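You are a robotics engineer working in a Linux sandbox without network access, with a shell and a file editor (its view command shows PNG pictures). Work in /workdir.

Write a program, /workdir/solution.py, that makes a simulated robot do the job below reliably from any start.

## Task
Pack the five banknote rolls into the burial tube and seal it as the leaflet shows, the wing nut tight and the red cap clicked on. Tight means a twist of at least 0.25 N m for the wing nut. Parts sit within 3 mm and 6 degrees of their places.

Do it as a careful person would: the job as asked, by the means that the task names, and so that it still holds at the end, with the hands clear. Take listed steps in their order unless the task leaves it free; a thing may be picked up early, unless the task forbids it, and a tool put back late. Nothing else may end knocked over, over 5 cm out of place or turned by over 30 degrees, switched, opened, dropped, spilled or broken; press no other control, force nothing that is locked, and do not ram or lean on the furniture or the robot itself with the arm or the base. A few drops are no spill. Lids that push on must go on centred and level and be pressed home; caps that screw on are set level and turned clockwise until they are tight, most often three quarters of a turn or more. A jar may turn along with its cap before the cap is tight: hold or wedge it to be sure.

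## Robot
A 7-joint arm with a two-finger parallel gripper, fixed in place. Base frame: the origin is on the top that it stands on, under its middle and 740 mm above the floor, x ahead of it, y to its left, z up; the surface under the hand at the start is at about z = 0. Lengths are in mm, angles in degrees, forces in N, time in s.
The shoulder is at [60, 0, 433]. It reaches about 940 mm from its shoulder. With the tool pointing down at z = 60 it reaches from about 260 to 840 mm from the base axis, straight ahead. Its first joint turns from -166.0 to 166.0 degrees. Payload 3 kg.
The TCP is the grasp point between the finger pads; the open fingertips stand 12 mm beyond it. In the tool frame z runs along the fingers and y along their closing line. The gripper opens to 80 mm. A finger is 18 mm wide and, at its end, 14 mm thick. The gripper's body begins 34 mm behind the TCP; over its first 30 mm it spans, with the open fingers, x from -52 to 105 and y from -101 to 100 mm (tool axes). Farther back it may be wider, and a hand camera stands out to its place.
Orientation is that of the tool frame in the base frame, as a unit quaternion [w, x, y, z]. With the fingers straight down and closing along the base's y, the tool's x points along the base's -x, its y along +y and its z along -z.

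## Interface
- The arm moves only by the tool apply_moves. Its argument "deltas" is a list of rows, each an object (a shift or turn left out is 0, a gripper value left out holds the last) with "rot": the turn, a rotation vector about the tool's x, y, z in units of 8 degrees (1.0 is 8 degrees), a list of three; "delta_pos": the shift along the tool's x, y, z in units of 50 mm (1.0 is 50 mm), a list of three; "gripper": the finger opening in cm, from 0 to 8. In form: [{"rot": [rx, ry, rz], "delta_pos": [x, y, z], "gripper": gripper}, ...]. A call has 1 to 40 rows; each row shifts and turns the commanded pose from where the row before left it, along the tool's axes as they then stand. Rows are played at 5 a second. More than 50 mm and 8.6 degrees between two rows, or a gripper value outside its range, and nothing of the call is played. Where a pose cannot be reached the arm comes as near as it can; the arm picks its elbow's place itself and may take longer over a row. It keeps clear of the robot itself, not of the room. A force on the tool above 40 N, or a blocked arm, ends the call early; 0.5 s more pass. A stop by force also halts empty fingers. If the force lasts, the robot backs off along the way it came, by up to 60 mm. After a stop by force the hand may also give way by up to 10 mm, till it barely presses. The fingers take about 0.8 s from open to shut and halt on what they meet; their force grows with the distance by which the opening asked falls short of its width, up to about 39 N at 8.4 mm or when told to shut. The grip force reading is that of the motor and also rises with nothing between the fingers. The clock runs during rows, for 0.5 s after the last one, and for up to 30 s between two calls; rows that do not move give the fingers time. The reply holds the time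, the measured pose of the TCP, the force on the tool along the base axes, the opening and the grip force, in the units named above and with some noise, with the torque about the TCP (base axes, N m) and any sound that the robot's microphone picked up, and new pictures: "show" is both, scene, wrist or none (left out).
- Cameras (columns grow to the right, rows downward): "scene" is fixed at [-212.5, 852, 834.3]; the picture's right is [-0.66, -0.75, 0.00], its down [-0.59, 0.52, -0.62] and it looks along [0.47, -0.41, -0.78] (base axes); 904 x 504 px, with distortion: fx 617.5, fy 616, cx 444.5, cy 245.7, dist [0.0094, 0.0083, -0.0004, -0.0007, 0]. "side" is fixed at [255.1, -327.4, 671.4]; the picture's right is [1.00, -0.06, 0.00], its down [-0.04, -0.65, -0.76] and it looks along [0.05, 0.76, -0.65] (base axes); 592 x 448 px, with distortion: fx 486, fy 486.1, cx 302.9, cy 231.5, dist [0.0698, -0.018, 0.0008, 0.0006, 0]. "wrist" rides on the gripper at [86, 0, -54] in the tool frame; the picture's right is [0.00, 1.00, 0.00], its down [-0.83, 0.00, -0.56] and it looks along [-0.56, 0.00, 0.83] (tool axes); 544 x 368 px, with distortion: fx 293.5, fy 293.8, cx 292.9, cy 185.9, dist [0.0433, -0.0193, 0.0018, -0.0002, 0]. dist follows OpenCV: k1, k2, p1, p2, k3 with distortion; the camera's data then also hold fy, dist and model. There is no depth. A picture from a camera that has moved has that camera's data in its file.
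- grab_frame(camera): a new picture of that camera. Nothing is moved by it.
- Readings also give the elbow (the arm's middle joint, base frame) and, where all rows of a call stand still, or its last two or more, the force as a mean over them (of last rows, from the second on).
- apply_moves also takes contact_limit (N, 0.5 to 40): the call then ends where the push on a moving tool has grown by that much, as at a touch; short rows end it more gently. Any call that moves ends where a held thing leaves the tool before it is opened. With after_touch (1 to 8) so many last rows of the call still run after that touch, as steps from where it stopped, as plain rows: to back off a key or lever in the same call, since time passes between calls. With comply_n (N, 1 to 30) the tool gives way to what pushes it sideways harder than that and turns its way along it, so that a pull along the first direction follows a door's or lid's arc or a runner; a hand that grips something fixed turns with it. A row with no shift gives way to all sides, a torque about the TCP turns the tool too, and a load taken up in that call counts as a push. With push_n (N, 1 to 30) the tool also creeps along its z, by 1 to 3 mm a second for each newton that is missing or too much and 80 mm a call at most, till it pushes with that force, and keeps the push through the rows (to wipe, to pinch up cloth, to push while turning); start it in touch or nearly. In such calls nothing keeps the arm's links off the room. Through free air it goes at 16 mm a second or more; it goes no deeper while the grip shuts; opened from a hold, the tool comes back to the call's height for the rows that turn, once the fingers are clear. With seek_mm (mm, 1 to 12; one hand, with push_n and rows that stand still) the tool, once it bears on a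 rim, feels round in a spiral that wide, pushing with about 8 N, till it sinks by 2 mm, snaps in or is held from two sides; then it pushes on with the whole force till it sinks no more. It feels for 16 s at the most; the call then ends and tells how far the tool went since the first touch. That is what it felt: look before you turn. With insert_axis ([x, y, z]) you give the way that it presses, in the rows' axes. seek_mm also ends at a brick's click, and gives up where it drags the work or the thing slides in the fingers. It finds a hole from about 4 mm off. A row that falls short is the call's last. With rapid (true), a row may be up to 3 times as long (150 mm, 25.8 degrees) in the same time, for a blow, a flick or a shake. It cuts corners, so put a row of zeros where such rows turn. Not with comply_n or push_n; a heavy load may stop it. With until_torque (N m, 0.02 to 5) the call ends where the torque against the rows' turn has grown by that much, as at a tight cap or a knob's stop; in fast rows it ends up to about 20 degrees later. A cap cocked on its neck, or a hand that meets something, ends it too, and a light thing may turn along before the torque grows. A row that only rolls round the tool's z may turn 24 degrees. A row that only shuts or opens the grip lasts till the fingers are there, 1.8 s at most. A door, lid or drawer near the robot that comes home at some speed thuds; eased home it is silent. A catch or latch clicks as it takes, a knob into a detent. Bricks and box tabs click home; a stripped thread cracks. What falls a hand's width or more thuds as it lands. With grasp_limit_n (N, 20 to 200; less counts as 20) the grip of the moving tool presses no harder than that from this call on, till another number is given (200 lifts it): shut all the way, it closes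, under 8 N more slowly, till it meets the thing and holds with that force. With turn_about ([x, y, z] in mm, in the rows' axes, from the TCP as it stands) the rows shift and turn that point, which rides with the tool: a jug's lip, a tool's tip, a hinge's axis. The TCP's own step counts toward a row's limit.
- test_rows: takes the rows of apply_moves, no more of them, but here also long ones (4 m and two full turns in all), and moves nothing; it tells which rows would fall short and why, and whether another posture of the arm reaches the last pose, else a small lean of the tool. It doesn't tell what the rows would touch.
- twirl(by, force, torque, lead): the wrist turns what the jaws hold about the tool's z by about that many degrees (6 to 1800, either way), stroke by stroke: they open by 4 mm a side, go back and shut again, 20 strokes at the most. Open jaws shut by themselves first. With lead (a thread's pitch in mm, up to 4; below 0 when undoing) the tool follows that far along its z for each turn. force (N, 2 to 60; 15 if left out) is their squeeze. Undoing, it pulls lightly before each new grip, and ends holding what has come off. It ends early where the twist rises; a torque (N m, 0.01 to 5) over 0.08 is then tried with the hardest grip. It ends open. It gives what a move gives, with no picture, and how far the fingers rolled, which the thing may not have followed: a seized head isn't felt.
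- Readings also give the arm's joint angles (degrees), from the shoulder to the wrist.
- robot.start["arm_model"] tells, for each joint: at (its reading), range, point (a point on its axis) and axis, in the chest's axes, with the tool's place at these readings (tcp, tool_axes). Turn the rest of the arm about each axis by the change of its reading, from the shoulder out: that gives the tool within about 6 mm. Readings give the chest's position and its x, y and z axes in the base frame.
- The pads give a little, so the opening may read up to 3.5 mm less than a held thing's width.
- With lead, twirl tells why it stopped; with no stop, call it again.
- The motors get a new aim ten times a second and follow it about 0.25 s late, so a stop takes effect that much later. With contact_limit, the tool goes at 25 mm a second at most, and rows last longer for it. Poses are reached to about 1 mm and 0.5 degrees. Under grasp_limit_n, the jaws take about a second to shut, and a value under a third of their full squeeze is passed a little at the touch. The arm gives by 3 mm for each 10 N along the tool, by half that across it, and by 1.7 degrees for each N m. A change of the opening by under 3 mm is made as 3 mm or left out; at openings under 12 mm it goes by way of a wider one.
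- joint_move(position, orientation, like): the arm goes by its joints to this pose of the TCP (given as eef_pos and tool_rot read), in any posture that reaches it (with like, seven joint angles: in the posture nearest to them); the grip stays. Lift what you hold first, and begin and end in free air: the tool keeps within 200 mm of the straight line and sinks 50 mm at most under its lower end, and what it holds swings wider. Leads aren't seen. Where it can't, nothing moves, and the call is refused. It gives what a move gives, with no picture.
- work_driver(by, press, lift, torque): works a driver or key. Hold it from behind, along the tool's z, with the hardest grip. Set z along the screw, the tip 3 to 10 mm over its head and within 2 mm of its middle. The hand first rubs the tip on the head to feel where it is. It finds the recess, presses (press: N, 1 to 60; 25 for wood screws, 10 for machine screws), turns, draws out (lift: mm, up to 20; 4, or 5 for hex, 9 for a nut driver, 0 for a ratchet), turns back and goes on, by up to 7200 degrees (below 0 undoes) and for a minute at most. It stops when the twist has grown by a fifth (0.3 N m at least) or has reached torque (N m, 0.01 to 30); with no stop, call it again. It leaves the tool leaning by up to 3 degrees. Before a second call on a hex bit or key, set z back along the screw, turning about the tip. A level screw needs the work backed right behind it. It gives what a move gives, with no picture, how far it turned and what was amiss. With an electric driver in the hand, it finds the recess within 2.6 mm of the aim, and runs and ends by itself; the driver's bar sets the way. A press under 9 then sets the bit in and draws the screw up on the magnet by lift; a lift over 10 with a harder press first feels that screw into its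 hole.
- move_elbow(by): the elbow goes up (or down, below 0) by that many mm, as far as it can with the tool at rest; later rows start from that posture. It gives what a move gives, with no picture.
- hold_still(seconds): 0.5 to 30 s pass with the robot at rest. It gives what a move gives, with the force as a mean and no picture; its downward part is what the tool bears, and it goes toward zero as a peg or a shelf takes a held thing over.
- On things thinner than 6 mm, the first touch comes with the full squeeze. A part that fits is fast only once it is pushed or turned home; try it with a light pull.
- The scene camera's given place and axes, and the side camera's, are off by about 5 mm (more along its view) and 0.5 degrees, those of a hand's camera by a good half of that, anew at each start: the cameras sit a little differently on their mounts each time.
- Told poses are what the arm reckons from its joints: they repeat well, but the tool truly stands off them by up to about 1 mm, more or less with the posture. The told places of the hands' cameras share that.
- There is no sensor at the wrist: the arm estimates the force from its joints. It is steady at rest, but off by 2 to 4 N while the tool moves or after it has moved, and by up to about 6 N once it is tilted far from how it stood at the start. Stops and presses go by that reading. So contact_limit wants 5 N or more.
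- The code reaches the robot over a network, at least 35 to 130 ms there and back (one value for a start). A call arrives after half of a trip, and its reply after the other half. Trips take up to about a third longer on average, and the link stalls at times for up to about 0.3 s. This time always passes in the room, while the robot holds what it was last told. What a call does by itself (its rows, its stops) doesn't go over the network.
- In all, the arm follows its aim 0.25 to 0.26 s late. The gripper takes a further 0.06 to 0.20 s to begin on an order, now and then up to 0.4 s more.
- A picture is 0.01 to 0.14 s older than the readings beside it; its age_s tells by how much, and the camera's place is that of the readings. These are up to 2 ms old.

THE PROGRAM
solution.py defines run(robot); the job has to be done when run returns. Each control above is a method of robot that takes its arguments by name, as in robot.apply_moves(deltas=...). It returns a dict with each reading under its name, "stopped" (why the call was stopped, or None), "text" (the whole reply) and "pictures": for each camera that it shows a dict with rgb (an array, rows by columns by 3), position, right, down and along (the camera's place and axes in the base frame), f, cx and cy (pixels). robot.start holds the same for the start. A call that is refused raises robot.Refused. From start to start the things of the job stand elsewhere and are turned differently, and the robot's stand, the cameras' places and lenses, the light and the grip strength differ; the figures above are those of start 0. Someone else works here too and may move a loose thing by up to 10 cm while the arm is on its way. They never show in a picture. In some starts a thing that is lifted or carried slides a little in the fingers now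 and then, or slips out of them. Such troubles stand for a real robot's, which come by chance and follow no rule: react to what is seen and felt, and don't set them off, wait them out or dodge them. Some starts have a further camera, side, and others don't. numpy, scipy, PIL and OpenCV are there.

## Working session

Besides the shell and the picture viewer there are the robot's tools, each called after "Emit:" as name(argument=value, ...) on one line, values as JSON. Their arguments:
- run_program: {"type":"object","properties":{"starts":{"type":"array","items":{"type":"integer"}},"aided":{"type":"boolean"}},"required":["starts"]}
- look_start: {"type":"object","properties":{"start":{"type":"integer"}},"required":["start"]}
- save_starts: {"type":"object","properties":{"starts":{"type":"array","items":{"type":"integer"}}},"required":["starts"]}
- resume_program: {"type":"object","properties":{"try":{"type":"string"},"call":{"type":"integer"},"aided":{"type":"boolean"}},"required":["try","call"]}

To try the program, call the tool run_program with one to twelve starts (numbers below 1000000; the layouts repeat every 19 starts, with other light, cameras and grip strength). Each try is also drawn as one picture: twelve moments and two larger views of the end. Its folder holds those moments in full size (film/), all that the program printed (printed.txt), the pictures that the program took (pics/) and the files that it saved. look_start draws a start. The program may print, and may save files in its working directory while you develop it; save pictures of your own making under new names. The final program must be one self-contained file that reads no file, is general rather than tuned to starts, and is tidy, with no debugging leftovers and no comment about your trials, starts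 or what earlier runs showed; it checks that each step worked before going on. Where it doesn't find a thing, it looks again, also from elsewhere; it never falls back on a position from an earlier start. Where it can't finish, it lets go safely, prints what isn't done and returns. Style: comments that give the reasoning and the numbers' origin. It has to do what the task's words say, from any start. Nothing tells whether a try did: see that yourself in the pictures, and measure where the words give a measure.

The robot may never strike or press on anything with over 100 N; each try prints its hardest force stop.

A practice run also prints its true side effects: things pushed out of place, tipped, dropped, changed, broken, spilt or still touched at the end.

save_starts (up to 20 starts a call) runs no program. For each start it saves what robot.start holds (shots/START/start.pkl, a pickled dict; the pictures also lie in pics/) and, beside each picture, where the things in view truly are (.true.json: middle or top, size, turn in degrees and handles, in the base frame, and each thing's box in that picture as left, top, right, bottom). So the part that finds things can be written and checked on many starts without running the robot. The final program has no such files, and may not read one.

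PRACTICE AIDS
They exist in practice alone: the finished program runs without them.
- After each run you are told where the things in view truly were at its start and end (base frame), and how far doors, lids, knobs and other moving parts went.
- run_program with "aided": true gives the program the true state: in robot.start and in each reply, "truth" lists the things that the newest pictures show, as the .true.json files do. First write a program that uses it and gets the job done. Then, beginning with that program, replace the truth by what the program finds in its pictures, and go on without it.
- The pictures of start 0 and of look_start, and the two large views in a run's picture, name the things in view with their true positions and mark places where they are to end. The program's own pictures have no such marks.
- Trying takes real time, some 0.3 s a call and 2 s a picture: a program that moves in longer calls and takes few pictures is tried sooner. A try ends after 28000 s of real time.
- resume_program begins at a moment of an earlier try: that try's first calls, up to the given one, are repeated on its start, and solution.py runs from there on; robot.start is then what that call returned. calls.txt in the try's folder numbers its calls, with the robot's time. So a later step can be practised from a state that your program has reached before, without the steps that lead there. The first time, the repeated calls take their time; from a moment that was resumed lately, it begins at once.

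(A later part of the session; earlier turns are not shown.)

```bash
cd /workdir; cat src/g_plan.py src/h_hand.py src/i_job.py
```

```text
# ---------------------------------------------------------------------------------------------
# Ways to hold the parts, and the choice among them

PAD = 4.3       # the middle of the 18 x 15.5 mm pads lies this far beyond the TCP


def pad_drop(lean):
    """How far the pads' lowest corner is under their middle."""
    return 7.75 * np.cos(np.radians(lean)) + 9 * abs(np.sin(np.radians(lean)))


class Hold:
    """The tool's pose in a part's frame, with the pads' middle at pad. The part is width wide
    there; the jaws come and go with spare mm more."""

    def __init__(self, pad, lean, width, spare, heading=0, cost=0.0):
        self.T = shift(pad) @ stance(heading, lean) @ shift(-Z * PAD)
        self.lean, self.width, self.spare, self.cost = lean, width, spare, cost


# With the fingers straight down the rod would strike the palm long before the big parts are home.
# Leaning by about 40 degrees lets it pass between the palm and the camera. Lying parts are taken
# with the hand leaning one way, so that it leans the other way once they stand.
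STEEP = (38, 43, 47)
HOLDS = {
    "ring": [Hold((0, y, pad_drop(a) - 2), a, 6, 16) for a in STEEP for y in (-55, 55)],
    "puck": [Hold((2, 0, pad_drop(a) + z), a, 54, 14, cost=4 * z) for a in STEEP[:2] + (0, 20, -20) for z in (2, 5)],
    "carrier": [Hold((1, 0, 42), a, 16, 14, heading) for a in STEEP[:2] for heading in range(0, 72, 12)],
    "roll": [Hold((2 * np.sign(a), 0, 57 if abs(a) < 40 else 52), a, 24, 13, cost=0.2 * abs(a))
             for a in (12, 24, 34, 44, 62, 0, -28, -43, -52)],
    "pipe": [Hold((0, y, 104), a, 3, 16) for a in STEEP[:2] for y in (-53.6, 53.6)],
    "lid": [Hold((1, 0, pad_drop(a) + 18), a, 41, 14) for a in STEEP[:2]],
    "washer": [Hold((0, 0, pad_drop(a) + 1.6), a, 30, 14, cost=0.5 * abs(a)) for a in (0, 10, -10, 20, -20, 30)],
    "nut": [Hold((0, 0, pad_drop(0) + 1.6), 0, 18, 14)],
    "cap": [Hold((6 * np.sign(a), 0, 15), a, 15, 14, cost=0.3 * abs(a)) for a in (-43, -50, -58, 62, 70)]
    + [Hold((0, 0, 20), 0, 15, 14)],
}
SYMMETRY = {"carrier": 72, "nut": 180}      # all others are round; they are tried every 10 degrees


class Goal:
    """A pose for a part. The part goes in straight down through its last depth mm, and is let go
    between fall[0] and fall[1] mm above the pose."""

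    def __init__(self, T, depth=0.0, fall=(0.0, 0.0), cost=0.0, peek=False):
        self.T, self.depth, self.fall, self.cost, self.peek = T, depth, fall, cost, peek


class Berth:
    """Where the hand takes or leaves a part that is turned so at its goal: the hand's pose when it
    is clear above it (top), and the posture that the joint move there ends in."""

    def __init__(self, cost, goal, turned_by, top, q):
        self.cost, self.goal, self.turned_by, self.top, self.q = cost, goal, turned_by, top, q


def room(tools, opening, things):
    """The gap that hand poses leave. The body needs 2.5 mm more than the fingers, being farther
    from the camera; table and board are so well known that fingertips may come 3 mm nearer."""
    floors = [t for t in things if t.shape in (TABLE, BOARD)]
    tips = put(tools, finger_points(opening))
    return np.min([gap(put(tools, HAND_BODY), things, far=8) - 2.5, gap(tips, floors, far=2) * 3,
                   gap(tips, [t for t in things if t not in floors], far=6)], axis=0)


TIGHT = 1.5     # the least room to plan with: the arm is true to about 1 mm


def lowest_lift(tools, opening, things, fall):
    """For each hand pose, the least lift within fall that leaves room, and the room there. Things
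    stand on the table, so room only grows with the lift."""
    def lifted(heights):
        return room(tools + heights[:, None, None] * (shift(Z) - np.eye(4)), opening, things)

    low, high = (np.full(len(tools), float(h)) for h in fall)
    high = np.where(lifted(low) >= TIGHT + 0.5, low, high)
    while (high - low).max() > 1:
        middle = (low + high) / 2
        good = lifted(middle) >= TIGHT + 0.5
        low, high = np.where(good, low, middle), np.where(good, middle, high)
    return high, lifted(high + 3 * (high > fall[0]))


def aloft(tool, points, things):
    """The hand pose raised till the points are at travel height and well clear of all."""
    tool = raised(tool, max(20, TRAVEL_HEIGHT - put(tool, points)[:, 2].min()))
    for _ in range(14):
        if gap(put(tool, points), things) > 20:
            break
        tool = raised(tool, 12)
    return tool


def best_berth(shape, hold, goals, things, near, taken=None):
    """The best way to have the hand at one of the goals with this hold, or None. taken is the part
    itself where it is still to be taken."""
    opening = hold.width + (hold.spare if taken else 8)
    turns, options = [turn(Z * a) for a in range(0, 360, SYMMETRY.get(shape.name, 10))], []
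    for goal in goals:
        tools = goal.T @ np.array(turns) @ hold.T
        keep = np.flatnonzero((tools[:, 2, 2] < -0.15) & (np.abs(tools[:, 2, 1]) < 0.37))     # jaws about level
        if len(keep):
            keep = keep[room(shift(Z * goal.fall[1]) @ tools[keep], opening, things) >= TIGHT]
        if len(keep):
            lifts, rooms = lowest_lift(tools[keep], opening, things, goal.fall)
            costs = goal.cost + 0.5 * lifts + 8 * np.clip(4.5 - rooms, 0, None) + 60 * np.abs(tools[keep, 2, 1])
            options += [(cost, goal, turns[k], raised(tools[k], lift)) for cost, k, lift in zip(costs, keep, lifts)]
    points = np.concatenate([hand_points(80)[::3], put(inv(hold.T), shape.skin)])
    best = None
    for cost, goal, turned_by, tool in sorted(options, key=lambda o: o[0]):
        if best and cost + 10 > best.cost:
            break
        if not len(postures(tool)):
            continue
        top = aloft(raised(goal.T @ turned_by @ hold.T, goal.depth), points, things)
        way = np.array(between(tool, top, 15, 10))
        if room(way, opening, things).min() < TIGHT or taken and room(way[:4], opening, [taken]).min() < 1:
            continue
        # From beside the rod the camera sees its tip, which the part hides from straight above.
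        ahead = unit((tool[:3, 3] - put(tool, X)) * [1, 1, 0])
        gate = shift(ahead * (shape.high[0] + 30) * (goal.peek and hold.lean > -20)) @ top
        found = best_posture([tool, top, gate], things, near) if gap(put(gate, points), things + [TRUNK]) > 12 else None
        if found and (best is None or cost + found[0] < best.cost):
            best = Berth(cost + found[0], goal, turned_by, top, found[1][-1])
    return best


def best_transfer(parts, goals, things, near):
    """The best of these parts to take, with its hold and the berths for taking it and for leaving
    it at one of the goals; or None."""
    best, leaves = (np.inf,), {}
    for hold, part in itertools.product(HOLDS[parts[0].name], parts):
        leave = leaves.get(hold, False)
        if leave is None or hold.cost + (leave.cost if leave else 5) + 8 > best[0]:
            continue
        take = best_berth(part.shape, hold, [Goal(part.T)], [t for t in things if t is not part], near, part)
        if take and not leave:
            leave = leaves[hold] = best_berth(part.shape, hold, goals, things, take.q)
        if take and leave and hold.cost + take.cost + leave.cost < best[0]:
            best = hold.cost + take.cost + leave.cost, part, hold, take, leave
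    return best[1:] or None


# ---------------------------------------------------------------------------------------------
# Taking parts and putting them down

# The squeeze in N: gentle for paper and for the thin cap, the gripper's full force for the rest.
SQUEEZE = {"roll": 26, "cap": 26}


def unspun(found, before):
    """A round part's turn about its own axis cannot be seen, so it stays as it was taken to be."""
    if found.name in SYMMETRY:
        return found
    return Thing(found.shape, pose(swing(before.T[:3, 2], found.T[:3, 2])[:3, :3] @ before.T[:3, :3], found.T[:3, 3]))


class Hands(Bench):
    def relocated(self, thing, views):
        """The thing as fresh pictures show it, close to where it was thought to be."""
        others, small = self.screens(thing), thing.shape.radius < 30
        flat = abs(wrap(tilt_of(thing.T), 90)) < 0.5
        slack = np.array([2, 2, 0, 0, 0, 5] if flat else [2, 2, 1, 4, 4, 5])
        found = thing
        for size in (1, 0.4) if small else ():
            found = best_motion(found, shakes(found.middle, size * slack), views, others, "fine")[1]
        found = fit(found, views, others, 1.5 * slack, (2, 1.5) if small else (5, 3.5, 2.5, 1.5))
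        merit, sights = merit_of(found, views[-1:], others), evidence(found, views[-1:], others)[1]
        self.trace("relocated", thing=thing, found=found, views=views, merit=merit, sights=sights)
        if sights > 0.25 and merit < 0.6 * sure(thing.name):
            raise Trouble(f"the {thing.name} is not where it was")
        return self.replace(thing, unspun(found, thing))

    def take(self, thing, hold, berth):
        """Go over the thing, look again from two heights, grip it and lift it."""
        arm = self.arm
        self.travel(berth.q)
        views = [self.look(opening=80)]
        self.review(views[0], thing)
        thing = self.relocated(thing, views)
        above = raised(thing.T @ berth.turned_by @ hold.T, 60)
        if arm.aim[2, 3] > above[2, 3] + 30:
            wide = room(np.array(between(above, arm.aim, 20, 10)), 80, self.things()).min() > 3
            arm.glide(above, opening=80 if wide else hold.width + hold.spare)
            views.append(self.look())
            self.review(views[-1], thing)
            thing = self.relocated(thing, views)
        tool = thing.T @ berth.turned_by @ hold.T
        way = np.array(between(arm.aim, tool, 10, 10))
        if room(way, hold.width + hold.spare, self.things(thing)).min() < 0.3:
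            raise Trouble(f"there is no room to take the {thing.name}")
        arm.glide(raised(tool, min(30, arm.aim[2, 3] - tool[2, 3])), opening=hold.width + hold.spare, speed=60)
        stopped = arm.move(tool, speed=25, contact_limit=8)
        if stopped and norm(arm.tool[:3, 3] - tool[:3, 3]) > 2:
            raise Trouble(f"the fingers met something on the way to the {thing.name}")
        arm.grip(0, grasp_limit_n=SQUEEZE.get(thing.name, 200))
        self.trace("gripped", goal=tool)
        if not self.grips(hold):
            raise Trouble(f"the {thing.name} is not between the fingers (opening {arm.width} mm)")
        self.loose.remove(thing)
        self.held, berth.goal = Thing(thing.shape, inv(hold.T)), Goal(thing.T, fall=(0, 4))
        arm.glide((raised(arm.aim, 12), 40), raised(arm.aim, berth.top[2, 3] - arm.aim[2, 3]), speed=120, loaded=True)

    def grips(self, hold):
        """The pads give and have grooves, so the opening may read up to 3.5 mm too little."""
        return max(0.5, hold.width - 5) < self.arm.width < hold.width + 3

    def study_load(self, view, hold):
        """Measure how the part sits in the fingers. It mostly sits as it was taken, but it can
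        slide along the pads and swivel about their closing line: that has to fit clearly better."""
        tool = self.arm.tool
        thing, axes = self.held.moved(tool), tool[:3, :3]
        slid = best_motion(thing, shakes(put(tool, Z * PAD), [4, 0.5, 4, 1.5, 6, 1.5], axes), [view], [])[1]
        fits = [fit(thing, [view], [], [0.8, 0.6, 0.8, 0.5, 0.7, 0.7], (3, 2, 1.5), axes)]
        fits += [fit(t, [view], [], [3, 1.5, 3, 2, 5, 2], (6, 4, 3, 2, 1.5), axes) for t in (thing, slid)]
        merits = np.array([evidence(t, [view], [])[0] for t in fits]) * [1, 0.9, 0.9]
        found = unspun(fits[merits.argmax()], thing)
        self.trace("in hand", thing=thing, found=found, views=[view], merits=str((100 * merits).round()))
        if not self.grips(hold) or merits.max() < 0.13:
            raise Trouble(f"the {thing.name} is not seen in the hand")
        self.held = found.moved(inv(tool))

    def stack_error(self, view):
        """Where this picture shows the foot and what is built on it, as a motion from where they
        are thought to be. It takes up the arm's own error in this posture."""
        group = [self.foot, self.frame] + self.built
        motion = correction(group, [view], self.screens(*group), [2, 2, 0.5, 0.1, 0.1, 0.3], (4, 3, 2, 1.5))
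        self.trace("stack", thing=self.foot, found=self.foot.moved(motion), views=[view], group=[t.moved(motion) for t in group])
        return motion

    def aim_load(self, hold, berth):
        """Look at the load and at its goal; returns the hand pose that would seat it."""
        view, goal = self.look(), berth.goal.T
        self.study_load(view, hold)
        if berth.goal.depth:
            motion = self.stack_error(view)
            if self.held.name == "roll":        # the carrier has play on the rod, and may have turned
                group = [t.moved(motion) for t in self.built[2:]]
                motion = correction(group, [view], self.screens(*self.built[2:]), [0.7, 0.7, 0.3, 0.1, 0.1, 3], (4, 3, 2, 1.5)) @ motion
                self.trace("cups", thing=self.built[2], found=self.built[2].moved(motion), views=[view], group=[t.moved(motion) for t in self.built[2:]])
            goal = motion @ goal
        return goal @ berth.turned_by @ inv(self.held.T)

    def bring(self, hold, berth):
        """Carry the part to just above where it first meets something; returns the seating pose."""
        self.travel(berth.q)
        seat, depth = self.aim_load(hold, berth), berth.goal.depth + berth.goal.fall[1] * (not berth.goal.depth)
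        way = [raised(seat, max(berth.top[2, 3] - seat[2, 3], depth + 12)), raised(seat, depth + 8)]
        self.arm.glide(*way, speed=120)
        if berth.goal.depth:
            seat = self.aim_load(hold, berth)
            self.arm.glide(raised(seat, depth + 4), speed=30)
        return seat

    def lower(self, hold, berth, seat):
        """Lower the part till it is home, or as far as the hand has room. Where it catches on a
        rim, feel round for the way in."""
        arm, name = self.arm, self.held.name
        lift = lowest_lift(seat[None], hold.width + 8, self.things(), berth.goal.fall)[0][0]
        for feel in (True, True, False):
            height = arm.tool[2, 3] - seat[2, 3]
            slow = raised(seat, max(lift, height - 10))
            stopped = arm.move((slow, 12), raised(seat, lift or -2.5), speed=25, contact_limit=7, loaded=True)
            self.trace("lowered", goal=seat, lift=lift)
            if not self.grips(hold):
                raise Trouble(f"the {name} left the fingers on its way in")
            if not stopped or arm.tool[2, 3] < seat[2, 3] + lift + 2.5:
                return
            if not (feel and berth.goal.depth):
                raise Trouble(f"the {name} does not go down to its place")
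            arm.move(rest=2, loaded=True, push_n=8, seek_mm=3, insert_axis=(-arm.tool[2, :3]).tolist())
            self.trace("felt", goal=seat, text=arm.reply["text"])
            arm.aim = arm.tool
            seat = shift((arm.tool[:3, 3] - seat[:3, 3]) * [1, 1, 0]) @ seat

    def let_go(self, hold, top):
        """Open just enough, and leave straight up."""
        arm = self.arm
        arm.grip(hold.width + 8)
        self.held = None
        arm.aim = arm.tool if arm.astray() else arm.aim
        arm.glide((raised(arm.aim, 16), 40), raised(arm.aim, max(20, top[2, 3] - arm.aim[2, 3])))

    def deliver(self, hold, berth):
        """Bring the held part to a berth and leave it there; returns it as it should stand."""
        thing = Thing(self.held.shape, berth.goal.T @ berth.turned_by)
        self.lower(hold, berth, self.bring(hold, berth))
        self.let_go(hold, berth.top)
        return thing

    def trace(self, *what, **data):
        pass


# ---------------------------------------------------------------------------------------------
# The job

STEPS = ["ring", "puck", "carrier"] + ["roll"] * 5 + ["pipe", "lid", "washer", "nut", "cap"]

# The hand cannot follow these parts all the way down beside the rod; they slide the rest (mm).
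FALL = {"ring": 25, "puck": 65, "carrier": 20, "roll": 11}


class Job(Hands):
    def goals(self, name):
        if name == "roll":
            # The cups on the robot's side are hardest to reach, so they are filled while the
            # cups beside them are still empty.
            cups = sorted((self.built[2].T @ shift(cup + Z * CUP_FLOOR) for cup in CUPS), key=lambda T: norm(T[:3, 3] - SHOULDER))
            free = [T for T in cups if gap(put(T, [30 * Z]), self.built[3:]) > 10]
            return [Goal(free[0], CUP_RIM - CUP_FLOOR, (0, FALL[name]))]
        return [Goal(self.foot.T @ shift(Z * SEATS[name]) @ turn(Z * yaw), ROD_TIP - SEATS[name], (0, FALL.get(name, 3)), peek=True)
                for yaw in (range(0, 180, 15) if name == "nut" else [0])]

    def examine(self, name, place, old=None):
        """Close looks from two sides for a part near a place; the part, or None."""
        views, but = [], [old] if old else []
        for side in (0, 90):
            facing = heading_of(-self.arm.tool[:3, 0]) + side if views else None
            views.append(self.look_at(place, 215 if SHAPES[name].radius < 40 else 300, facing, 180, 25))
            merit, thing = (self.search(name, views, place, but) or [(0, None)])[0]
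            self.trace("examined", thing=old or thing, found=thing, views=views, merit=merit)
            if merit < 0.7 * sure(name):
                return None
            place = thing.middle
        return self.replace(old, thing) if merit > sure(name) else None

    def find(self, name, doubt):
        """The next part of this name. Small ones, and all after trouble, get a close look first."""
        known = sorted((t for t in self.loose if t.name == name), key=lambda t: self.rank(t))
        for thing in known:
            if not (doubt or thing.shape.radius < 30 and name != "puck" or tilt_of(thing.T) > 5):
                return thing
            found = self.examine(name, thing.middle, thing)
            if found:
                return found
            self.loose.remove(thing)
        raise Trouble(f"the {name} is nowhere to be seen")

    def rank(self, thing):
        """Standing rolls go first, so that the hand has room to lean for the lying ones."""
        return tilt_of(thing.T) > 45, -gap(thing.middle[None], [t for t in self.loose if t is not thing], far=80)

    def free_places(self, thing):
        """Open places on the board, the most open and the best to reach first."""
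        grid = put(self.board.T, level_grid(np.arange(-110, 111, 20.0), np.arange(-310, 311, 20.0), BOARD_TOP)).reshape(-1, 3)
        things = self.things(thing, self.table, self.board)
        low, high = (gap(grid[:, None] + Z * z, things, far=far) for z, far in ((8, 70), (110, 160)))
        merit = low + 0.5 * high - 0.15 * np.abs(norm(grid - SHOULDER * [1, 1, 0], axis=1) - 400)
        places = []
        for k in np.argsort(-merit):
            if low[k] > thing.shape.high[0] + 10 and all(norm(grid[k] - p) > 70 for p in places):
                places.append(grid[k])
        return places[:5]

    def restage(self, thing):
        """Stand the part at an open place, from where it can be taken to its goal."""
        things = self.things()
        for place in self.free_places(thing):
            goals = [Goal(shift(place) @ turn(Z * yaw), fall=(0, 4)) for yaw in range(0, SYMMETRY.get(thing.name, 1), 24)]
            plan = best_transfer([thing], goals, things, self.arm.q)
            if plan and best_transfer([Thing(thing.shape, plan[3].goal.T)], self.goals(thing.name), self.things(thing), plan[3].q):
                _, hold, take, leave = plan
                self.trace("restage", place=place, lean=hold.lean)
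                self.take(thing, hold, take)
                self.loose.append(self.deliver(hold, leave))
                return self.loose[-1]
        raise Trouble(f"the hand finds no way to take the {thing.name}")

    def confirm(self, thing):
        """See that the part is at its place, and count it as built."""
        view = self.look(opening=80)
        motion, others = self.stack_error(view), self.screens()
        seated = fit(thing.moved(motion), [view], others, [1, 1, 0.5, 0.5, 0.5, 3], (3, 2, 1.5))
        free = best_motion(seated, shakes(seated.middle, [2, 2, 6, 4, 4, 3]), [view], others)[1]
        free = fit(free, [view], others, [3, 3, 8, 5, 5, 5], (3, 2, 1.5))
        self.trace("placed", thing=thing, found=seated, views=[view], merit=merit_of(seated, [view], others), sights=evidence(seated, [view], others)[1],
                   free=merit_of(free, [view], others), dz=free.middle[2] - seated.middle[2], tilt=tilt_of(free.T))
        self.built.append(unspun(seated.moved(inv(motion)), thing))

    def add(self, name, doubt):
        thing = self.find(name, doubt)
        parts = [t for t in self.loose if t.name == name and tilt_of(t.T) < 5] if name == "roll" and not doubt else []
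        plan = best_transfer(parts or [thing], self.goals(name), self.things(), self.arm.q)
        if plan is None:
            plan = best_transfer([self.restage(thing)], self.goals(name), self.things(), self.arm.q)
        thing, hold, take, leave = plan
        self.trace("plan " + name, lean=hold.lean, take=take.cost, leave=leave.cost)
        self.take(thing, hold, take)
        self.confirm(self.deliver(hold, leave))

    def recover(self):
        arm = self.arm
        arm.aim = arm.tool
        if self.held:
            self.loose.append(self.held.moved(arm.tool))
            self.loose[-1] = self.loose[-1].moved(shift(Z * (BOARD_TOP - self.loose[-1].skin[:, 2].min())))
        self.held = None
        arm.grip(min(80, arm.width + 10))
        arm.move(aloft(arm.tool, self.body(), self.things()), speed=80)
```

```bash
cd /workdir; for f in build dev d2 d3 emb mock lib mos; do echo "=== $f"; cat w/$f.py; done
```

```text
=== build
import glob,sys
s=''.join(open(f).read() for f in sorted(glob.glob('/workdir/src/[a-y]_*.py')))
for f in sys.argv[1:]: s+='\n\n'+open(f).read()
compile(s,'solution.py','exec'); open('/workdir/solution.py','w').write(s); print(s.count('\n'),'lines')
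=== dev
import pickle, os, time
np.set_printoptions(precision=1, suppress=True, linewidth=200)
def LOG(*a):
    with open('log.txt','a') as f: f.write(' '.join(map(str,a))+'\n')
_print=print
def print(*a): LOG(*a); _print(*a)
class Count:
    def __init__(s, r, n=0): s.r=r; s.n=n; s.start=r.start; s.Refused=r.Refused; s.truth=r.start.get('truth') or []
    def __getattr__(s, k):
        f=getattr(s.r,k)
        def g(**a):
            s.n+=1; o=f(**a)
            t=[l for l in o['text'].split('\n') if any(w in l.lower() for w in('sound','heard','thud','click','crack'))]
            if t: print(f'   #{s.n} SOUND',t)
            if o.get('stopped'): LOG(f'   #{s.n} STOP {k}:',o['stopped'][:170])
            if o.get('truth'): s.truth=o['truth']
            return o
        return g
def _draw(view,things,others,zoom,label,size=300):
    im=(255*(view.rgb[:,:,::-1]/255.)**.75).astype(np.uint8)
    u=view.pixels(zoom.skin).clip(0,view.size); m=(u.min(0)+u.max(0))/2; s=size/2/((u.max(0)-u.min(0)).max()/2+12); o=size/2-s*m
    im=cv2.warpAffine(im,np.array([[s,0,o[0]],[0,s,o[1]]]),(size,size),flags=cv2.INTER_CUBIC)
    for t in things:
        for p in view.pixels(view.outline(t,[x for x in things if x is not t]+others)[0])*s+o: cv2.circle(im,(int(p[0]*16),int(p[1]*16)),10,(0,255,255) if t.shape.tint in('red','orange') else (0,0,255),-1,cv2.LINE_AA,4)
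    cv2.putText(im,label,(3,14),0,.45,(255,255,0),1); return im
def _trace(self,what,thing=None,found=None,views=None,group=None,goal=None,**d):
    a=self.arm; n=self.robot.n; s=f"#{n} {a.reply['clock']:.0f}s {what}"
    if found is not None:
        s+=f" {found.name} d{found.middle-thing.middle} r{thing.T[:3,:3]@twist(thing.T,found.T)}"
        TT=[t for t in self.robot.truth if t['name'].split()[-1]==found.name]
        if TT: t=min(TT,key=lambda t:norm(t['centre']-found.middle)); s+=f" E{found.middle-t['centre']} t{tilt_of(found.T):.0f}/{t['tilt']}"
        cv2.imwrite(f'v{n:03d}_{what.replace(" ","")}.png',_draw(views[-1],group or [found],[],found,f'{n} {what} {found.name}'))
        v=views[-1]; pickle.dump(dict(rgb=v.rgb.astype(np.uint8),T=v.T,told=v.told,focal=v.focal,centre=v.centre,dist=v.dist,clear=v.clear,tool=a.tool,width=a.width,name=found.name,thing=thing.T,found=found.T),open(f'p{n:03d}_{what.replace(" ","")}.pkl','wb'))
    else:
        s+=f" p{a.tool[:3,3]} w{a.width} g{a.reply['grasp_force']} F{a.force}"
        if goal is not None: s+=f" off{a.tool[:3,3]-goal[:3,3]}"
    LOG(s,' '.join(f'{k}={round(v,2) if isinstance(v,float) else v}' for k,v in d.items() if v is not None and k!='stopped'))
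Hands.trace=_trace
def save(b,tag):
    st=dict(n=b.robot.n,mount=b.mount,camera=b.camera,board=b.board.T,foot=b.foot.T,leaflet=b.leaflet.T,loose=[(t.name,t.T) for t in b.loose],built=[(t.name,t.T) for t in b.built],held=b.held and (b.held.name,b.held.T),aim=b.arm.aim)
    pickle.dump(st,open(f'state{b.robot.n:03d}.pkl','wb')); LOG(f'== {tag} at call {b.robot.n}')
def restore(cls,robot,st):
    b=cls.__new__(cls); b.robot=Count(robot,st['n']); b.arm=Arm(b.robot); A=np.array
    b.mount,b.camera=A(st['mount']),A(st['camera']); b.lay_out(A(st['board'])); b.foot=Thing(FOOT,A(st['foot'])); b.leaflet=Thing(LEAFLET,A(st['leaflet']))
    b.loose,b.built=([Thing(SHAPES[n],A(T)) for n,T in st[k]] for k in('loose','built')); b.held=st['held'] and Thing(SHAPES[st['held'][0]],A(st['held'][1])); b.arm.aim=A(st['aim'])
    return b
=== d2
def go(b,steps):
    for n in steps:
        for k in range(3):
            try: b.add(n,k>0); save(b,n); break
            except Trouble as t:
                print('TROUBLE',t); b.recover()
        else: return
def run(robot):
    b=Job(Count(robot)); b.survey(); save(b,'survey')
    go(b,STEPS[:11])
=== d3
def tt(b,name='nut'):
    b.look(); return [(t['centre'],t['yaw'],t['tilt']) for t in b.robot.truth if t['name'].split()[-1]==name]
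def run(robot):
    b=restore(Job,robot,ST); a=b.arm; a.aim=a.tool; T=a.tool
    def roll(d,step,**o):
        n=int(np.ceil(abs(d)/step)); r=a.note(b.robot.apply_moves(deltas=[{'rot':[0,0,d/n/8]}]*n+[{}]*2,**o)); return r
    for k in range(16):
        a.grip(62,); roll(-180,20); 
        a.note(b.robot.apply_moves(deltas=[{'delta_pos':[0,0,.6/50]}] if k else [{}])); a.aim=a.tool
        a.grip(0,grasp_limit_n=200); r0=a.reply; r=roll(180,8,until_torque=.36)
        print(k,a.tool[:3,3]-T[:3,3],'w',a.width,'F',a.force,'tz',r0['torque'][2],r['torque'][2],a.q[6],(r['stopped'] or '')[:30],tt(b) if r['stopped'] else '')
        if r['stopped']: break
    save(b,'snug'); o=''
    for k in range(24):
        r=roll(3,1.5); o+=f"({a.q[6]:.0f} {r['torque'][2]} {a.width}) "
        if k%8==7: print(o,tt(b)); o=''
=== emb
import sys,pickle,numpy as np
st=pickle.load(open(f'/workdir/runs/{sys.argv[1]}/state{int(sys.argv[2]):03d}.pkl','rb'))
def c(x): return x.tolist() if isinstance(x,np.ndarray) else [c(y) for y in x] if isinstance(x,(list,tuple)) else x
open('/workdir/w/state.py','w').write('ST='+repr({k:c(v) for k,v in st.items()})+'\n')
=== mock
# kinematic stand-in for smoke tests: python3 w/mock.py START [dev files]
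exec(open('/workdir/w/t9.py').read().split("if __name__")[0])
COL=dict(ring=(45,45,45),puck=(80,115,170),carrier=(150,150,130),roll=(190,142,100),pipe=(130,135,135),lid=(95,98,98),washer=(160,160,150),nut=(170,170,160),cap=(170,40,40))
@lru_cache(None)
def faces(shape):
    F=[]
    for s in shape.solids:
        if isinstance(s,Tube):
            a=np.linspace(0,2*np.pi,29); o=np.c_[np.cos(a),np.sin(a),0*a]; C=lambda r,z:np.r_[s.at,z]+r*o
            zs=np.linspace(s.z0,s.z1,int((s.z1-s.z0)/25)+2)
            L=[C(s.bore,s.z0)]+[C(s.radius_at(z),z) for z in zs]+[C(s.bore,z) for z in zs[::-1]]
            for A,B in zip(L,L[1:]): F+=[[A[i],A[i+1],B[i+1],B[i]] for i in range(28)]
        else:
            h=ConvexHull(s.corners)
            for t,e in zip(h.simplices,h.equations):
                p=s.corners[t]; p=p if np.cross(p[1]-p[0],p[2]-p[0])@e[:3]>0 else p[::-1]; F.append([p[0],p[1],p[2],p[2]])
    return np.array(F)
class Mock:
    class Refused(Exception): pass
    def __init__(s,n):
        s.b=bench(n); s.start=tr.start(n); s.q=np.array(s.start['joint angles']); s.T=s.b.arm.tool.copy(); s.w=80.; s.held=None; s.clock=0; s.rng=np.random.default_rng(n); s.cam=s.b.camera; s.least=(9,''); s.n=0; s.slip=float(os.environ.get('SLIP',0)); s.turned=0
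        s.L=s.b.loose; B=s.b.board.T
        for k in range(5-sum(t.name=='roll' for t in s.L)): s.L.append(Thing(SHAPES['roll'],B@shift([-110+55*(4-k),295,8])))
        for k,nm in enumerate(set(SHAPES)-{t.name for t in s.L}): s.L.append(Thing(SHAPES[nm],B@shift([-60+70*k,-265,8])))
    def picture(s):
        p=dict(s.start['pictures']['wrist']); C=s.T@s.cam; p.update(position=C[:3,3],right=C[:3,0],down=C[:3,1],along=C[:3,2]); v=View(p); b=s.b
        im=np.full((368*2,544*2,3),(110,110,102),np.uint8); P=lambda x:((v.pixels(x)*2+.5).clip(-4000,4000)*8).astype(np.int32)
        def rect(hx,hy,z,x,c):
            g=put(b.board.T,np.concatenate([np.linspace(a,e,30) for a,e in rectangle(hx,hy,z,x)])); cv2.fillPoly(im,[P(g[(g-v.eye)@v.T[:3,2]>20])],c,8,3) if ((g-v.eye)@v.T[:3,2]>20).sum()>2 else 0
        rect(150,350,8,0,(150,150,140)); rect(144,344,8,0,(70,105,72)); rect(68.6,68.6,16,30,(180,180,165)); rect(60.8,60.8,16,30,(80,82,82))
        items=[(t,COL[t.name]) for t in s.L]+[(b.fittings,(170,170,160)),(Thing(Shape(FOOT.solids[1:]),b.foot.T) if not hasattr(s,'ft') else s.ft,(105,108,108)),(b.leaflet,(200,200,185))]; s.ft=items[-2][0]
        items.append((Thing(Shape(fingers(s.w)),s.T),(70,70,70)))
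        F=np.concatenate([put(t.T,faces(t.shape)) for t,c in items]); c=np.concatenate([np.tile(c,(len(faces(t.shape)),1)) for t,c in items])
        N=unit(np.cross(F[:,2]-F[:,0],F[:,3]-F[:,1])); M=F.mean(1); k=((N*(v.eye-M)).sum(1)>0)&(((F-v.eye)@v.T[:3,2]).min(1)>15)
        F,c,N,M=F[k],c[k],N[k],M[k]; c=c*(.65+.35*N@unit(np.array([.3,.4,1.])))[:,None]*(1+.002*M[:,2:].clip(0,60)); U=P(F)
        for i in np.argsort(-F[:,:,2].max(1)*-3-norm(M-v.eye,axis=1)): cv2.fillConvexPoly(im,U[i],c[i].tolist(),8,3)
        p['rgb']=(blur(cv2.resize(im,None,fx=.5,fy=.5,interpolation=cv2.INTER_AREA).astype(np.float32),.6)+s.rng.normal(0,1.5,(368,544,3))).clip(0,255).astype(np.uint8); return p
    def reply(s,show=None,stopped=None):
        x,y,z,w=Rotation.from_matrix(s.T[:3,:3]).as_quat(); s.n+=1
        return {'eef_pos':s.T[:3,3].copy(),'tool_rot':[w,x,y,z],'width':s.w,'joint angles':s.q,'force':[0,0,0],'torque':[0,0,0],'grasp_force':0,'clock':s.clock,'stopped':stopped,'text':'','pictures':{'wrist':s.picture()} if show else {},
          'truth':[dict(name=t.name,centre=t.middle,tilt=round(tilt_of(t.T))) for t in s.L]}
    def go(s,T,q):
        s.T,s.q=T,q
        if s.held is not None: s.L[s.held[0]]=Thing(s.L[s.held[0]].shape,T@s.held[1])
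        b=s.b; fixed=[b.table,b.board,b.frame,b.fittings,b.walls,b.foot,b.leaflet,STAND]
        g=min(gap(put(T,HAND_BODY),fixed+s.L,far=5),gap(put(T,finger_points(round(s.w))),fixed,far=5),arm_gap(q,fixed)+8)
        if g<0.3 and s.least[1]!=s.n: print(f'  !! call {s.n+1} gap {g:.1f}'); s.least=(g,s.n)
    def drop(s):
        i=s.held[0]; t=s.L[i]; s.held=None; b=s.b; off=t.T[:2,3]-b.foot.T[:2,3]; R=t.T[:3,:3]; R=swing(R[:,2],Z)[:3,:3]@R if tilt_of(t.T)<40 else R
        if norm(off)<3: s.L[i]=Thing(t.shape,pose(R,put(b.foot.T,Z*SEATS[t.name])))
        elif t.name=='roll' and norm(off)<40: s.L[i]=Thing(t.shape,pose(R,np.r_[t.T[:2,3],50]))
        else: t=Thing(t.shape,pose(R,t.T[:3,3])); s.L[i]=t.moved(shift(Z*(b.level(t.middle)-t.skin[:,2].min())))
    def apply_moves(s,deltas,show=None,**o):
        assert 1<=len(deltas)<=40
        for r in deltas:
            s.clock+=.2
            if 'gripper' in r:
                w=r['gripper']*10; assert 0<=w<=80
                if s.held is not None and w>s.w: s.drop()
                if s.held is None:
                    ys=np.arange(-s.w/2,s.w/2+.1,.25); G=np.array([(x,y,z) for y in ys for x in(-6,0,6) for z in(-1,4,9,11)]); old=s.w; s.w=w
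                    for i,t in enumerate(s.L):
                        k=t.shape.distance(put(inv(t.T)@s.T,G))<0
                        if k.any() and np.ptp(G[k,1])>w+1: s.w=float(np.ptp(G[k,1])); s.held=(i,shift([0,-(G[k,1].max()+G[k,1].min())/2,0])@inv(s.T)@t.T)
            d=np.array(r.get('delta_pos',[0,0,0]))*50; a=np.array(r.get('rot',[0,0,0]))*8; assert norm(d)<=50 and (norm(a)<=8.6 or norm(a[:2])+norm(d)<.5 and norm(a)<=24),(d,a)
            T=s.T@shift(d)@turn(a)
            if s.held is not None and 'contact_limit' in o and put(T@s.held[1],s.L[s.held[0]].shape.skin)[:,2].min()<s.b.level(T[:3,3])-.3: return s.reply(show,'contact')
            s.go(T,follow(s.q[None],[T])[0,-1])
            if s.held is not None and d@T[2,:3]>10 and s.rng.random()<s.slip: s.drop(); s.w=0.; return s.reply(show,'the held thing left the tool')
        return s.reply(show)
    def joint_move(s,position,orientation,like):
        for q in np.linspace(s.q,like,8): s.go(frames(q)[6],q)
        s.clock+=2; return s.reply()
os.makedirs(f'/tmp/mock{sys.argv[1]}',exist_ok=True); os.chdir(f'/tmp/mock{sys.argv[1]}'); os.system('rm -f *')
for f in sys.argv[2:]: exec(compile(open('/workdir/'+f).read(),f,'exec'))
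m=Mock(int(sys.argv[1])); t0=time.time(); run(m); print('end',m.n,'calls',round(time.time()-t0),'s',[(t.name,*put(inv(m.b.foot.T),t.T[:3,3]).round().tolist()) for t in m.L])
=== lib
import glob,sys,os,json,pickle,time
sys.path.insert(0,'/workdir/w')
for _f in sorted(glob.glob('/workdir/src/[a-y]_*.py')): exec(compile(open(_f).read(),_f,'exec'))
np.set_printoptions(precision=2,suppress=True,linewidth=200)
from mos import mos
def pic(f):
    d=json.load(open(f[:-4]+'.json')); d['rgb']=cv2.imread(f)[:,:,::-1].copy(); return d
def rundir(n): return glob.glob(f'/workdir/runs/{n:03d}_*')[0]
def wpic(run,n,cam='wrist'): return pic(f'{rundir(run)}/pics/{n:03d}_{cam}.png')
def draw(view,things,others=(),zoom=None,size=440,label='',sc=1.5,mask=False):
    im=(255*(view.rgb[:,:,::-1]/255.)**.75).astype(np.uint8)
    if mask: im[view.clear==0]//=2
    uvs=[view.pixels(view.outline(t,[o for o in list(others)+list(things) if o is not t])[0]) for t in things]
    if zoom is not None:
        u=view.pixels(put(zoom.T,zoom.shape.skin)).clip(0,view.size); m=(u.min(0)+u.max(0))/2; s=size/2/((u.max(0)-u.min(0)).max()/2+10); W=(size,size); o=size/2-s*m
    else: s=sc; o=np.zeros(2); W=tuple((view.size*s).astype(int))
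    im=cv2.warpAffine(im,np.array([[s,0,o[0]],[0,s,o[1]]]),W,flags=cv2.INTER_CUBIC)
    for k,uv in enumerate(uvs):
        for u in uv*s+o: cv2.circle(im,(int(u[0]*16),int(u[1]*16)),12,[(0,0,255),(0,255,255),(255,0,255),(255,255,0)][k%4],-1,cv2.LINE_AA,4)
    cv2.putText(im,label,(3,14),0,.5,(0,255,255),1); return im
def load_log(run,s):
    d=pickle.load(open(f'/workdir/runs/{run:03d}_start{s}/log.pkl','rb'))
    for e in d['log']:
        v=View(e['pic']); v.tag=e['tag']
        v.clear=v.without([put(e['tool'],block.corners) for block in fingers(e['width'])],2)
        e['view']=v
    return d
import tr
NM={'ring':'ring','puck':'puck','carrier':'carrier','roll':'roll','pipe':'pipe','lid':'lid','washer':'washer','nut':'nut','cap':'cap'}
def true_of(d,name): return [t for t in d['truth'] if t['name'].split()[-1]==name]
def err(d,th):
    T=true_of(d,th.shape.name)
    if not T: return '?'
    t=min(T,key=lambda t:norm(t['centre']-th.middle)); return f"d{(th.middle-t['centre']).round(1)} tilt {tilt_of(th.T):.0f}/{t['tilt']} yaw {heading_of(th.T[:,0]):.0f},{heading_of(th.T[:,2]):.0f}/{t['yaw']:.0f}"
def setup(run,s):
    d=load_log(run,s); V=[e['view'] for e in d['log']]; n=sum(v.tag=='survey' for v in V); k=n+sum(v.tag=='foot' for v in V)
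    B=rough_board(V[:n]); r=np.arange(-21,22,3)
    B1=best_motion(Thing(BOARD,B),slides(B,r,r,np.arange(-3,3.1,.75)),V[:n],[])[1].T
    m,P,miss=calibrate(V[:k],B1,[STAND])
    for v in V: v.T=v.told@m
    return d,V,k,P
def pview(f):
    d=pickle.load(open(f,'rb')); t=d['told']
    v=View(dict(right=t[:3,0],down=t[:3,1],along=t[:3,2],position=t[:3,3],f=d['focal'][0],fy=d['focal'][1],cx=d['centre'][0],cy=d['centre'][1],dist=d['dist'],rgb=d['rgb'])); v.T=d['T']; v.clear=d['clear']; v.d=d
    return v
=== mos
import cv2,sys,glob,numpy as np
def mos(files,out,cols=3,sc=1.0,crop=None,gain=True):
    ims=[]
    for f in files:
        im=cv2.imread(f) if isinstance(f,str) else f
        if crop: im=im[crop[1]:crop[3],crop[0]:crop[2]]
        im=cv2.resize(im,None,fx=sc,fy=sc,interpolation=cv2.INTER_CUBIC)
        if gain: im=(255*(im/255.)**.7).astype(np.uint8)
        if isinstance(f,str): cv2.putText(im,f.split('/')[-1][:-4],(3,14),0,.5,(0,255,255),1)
        ims.append(im)
    h=max(i.shape[0] for i in ims); w=max(i.shape[1] for i in ims)
    rows=(len(ims)+cols-1)//cols
    M=np.zeros((rows*h,cols*w,3),np.uint8)
    for k,i in enumerate(ims): M[k//cols*h:k//cols*h+i.shape[0],k%cols*w:k%cols*w+i.shape[1]]=i
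    cv2.imwrite(out,M)
if __name__=='__main__':
    import argparse
    p=argparse.ArgumentParser(); p.add_argument('f',nargs='+'); p.add_argument('-c',type=int,default=3); p.add_argument('-s',type=float,default=1); p.add_argument('-o',default='/workdir/w/m.png'); p.add_argument('-r',type=int,nargs=4)
    a=p.parse_args(); mos(a.f,a.o,a.c,a.s,a.r)
```

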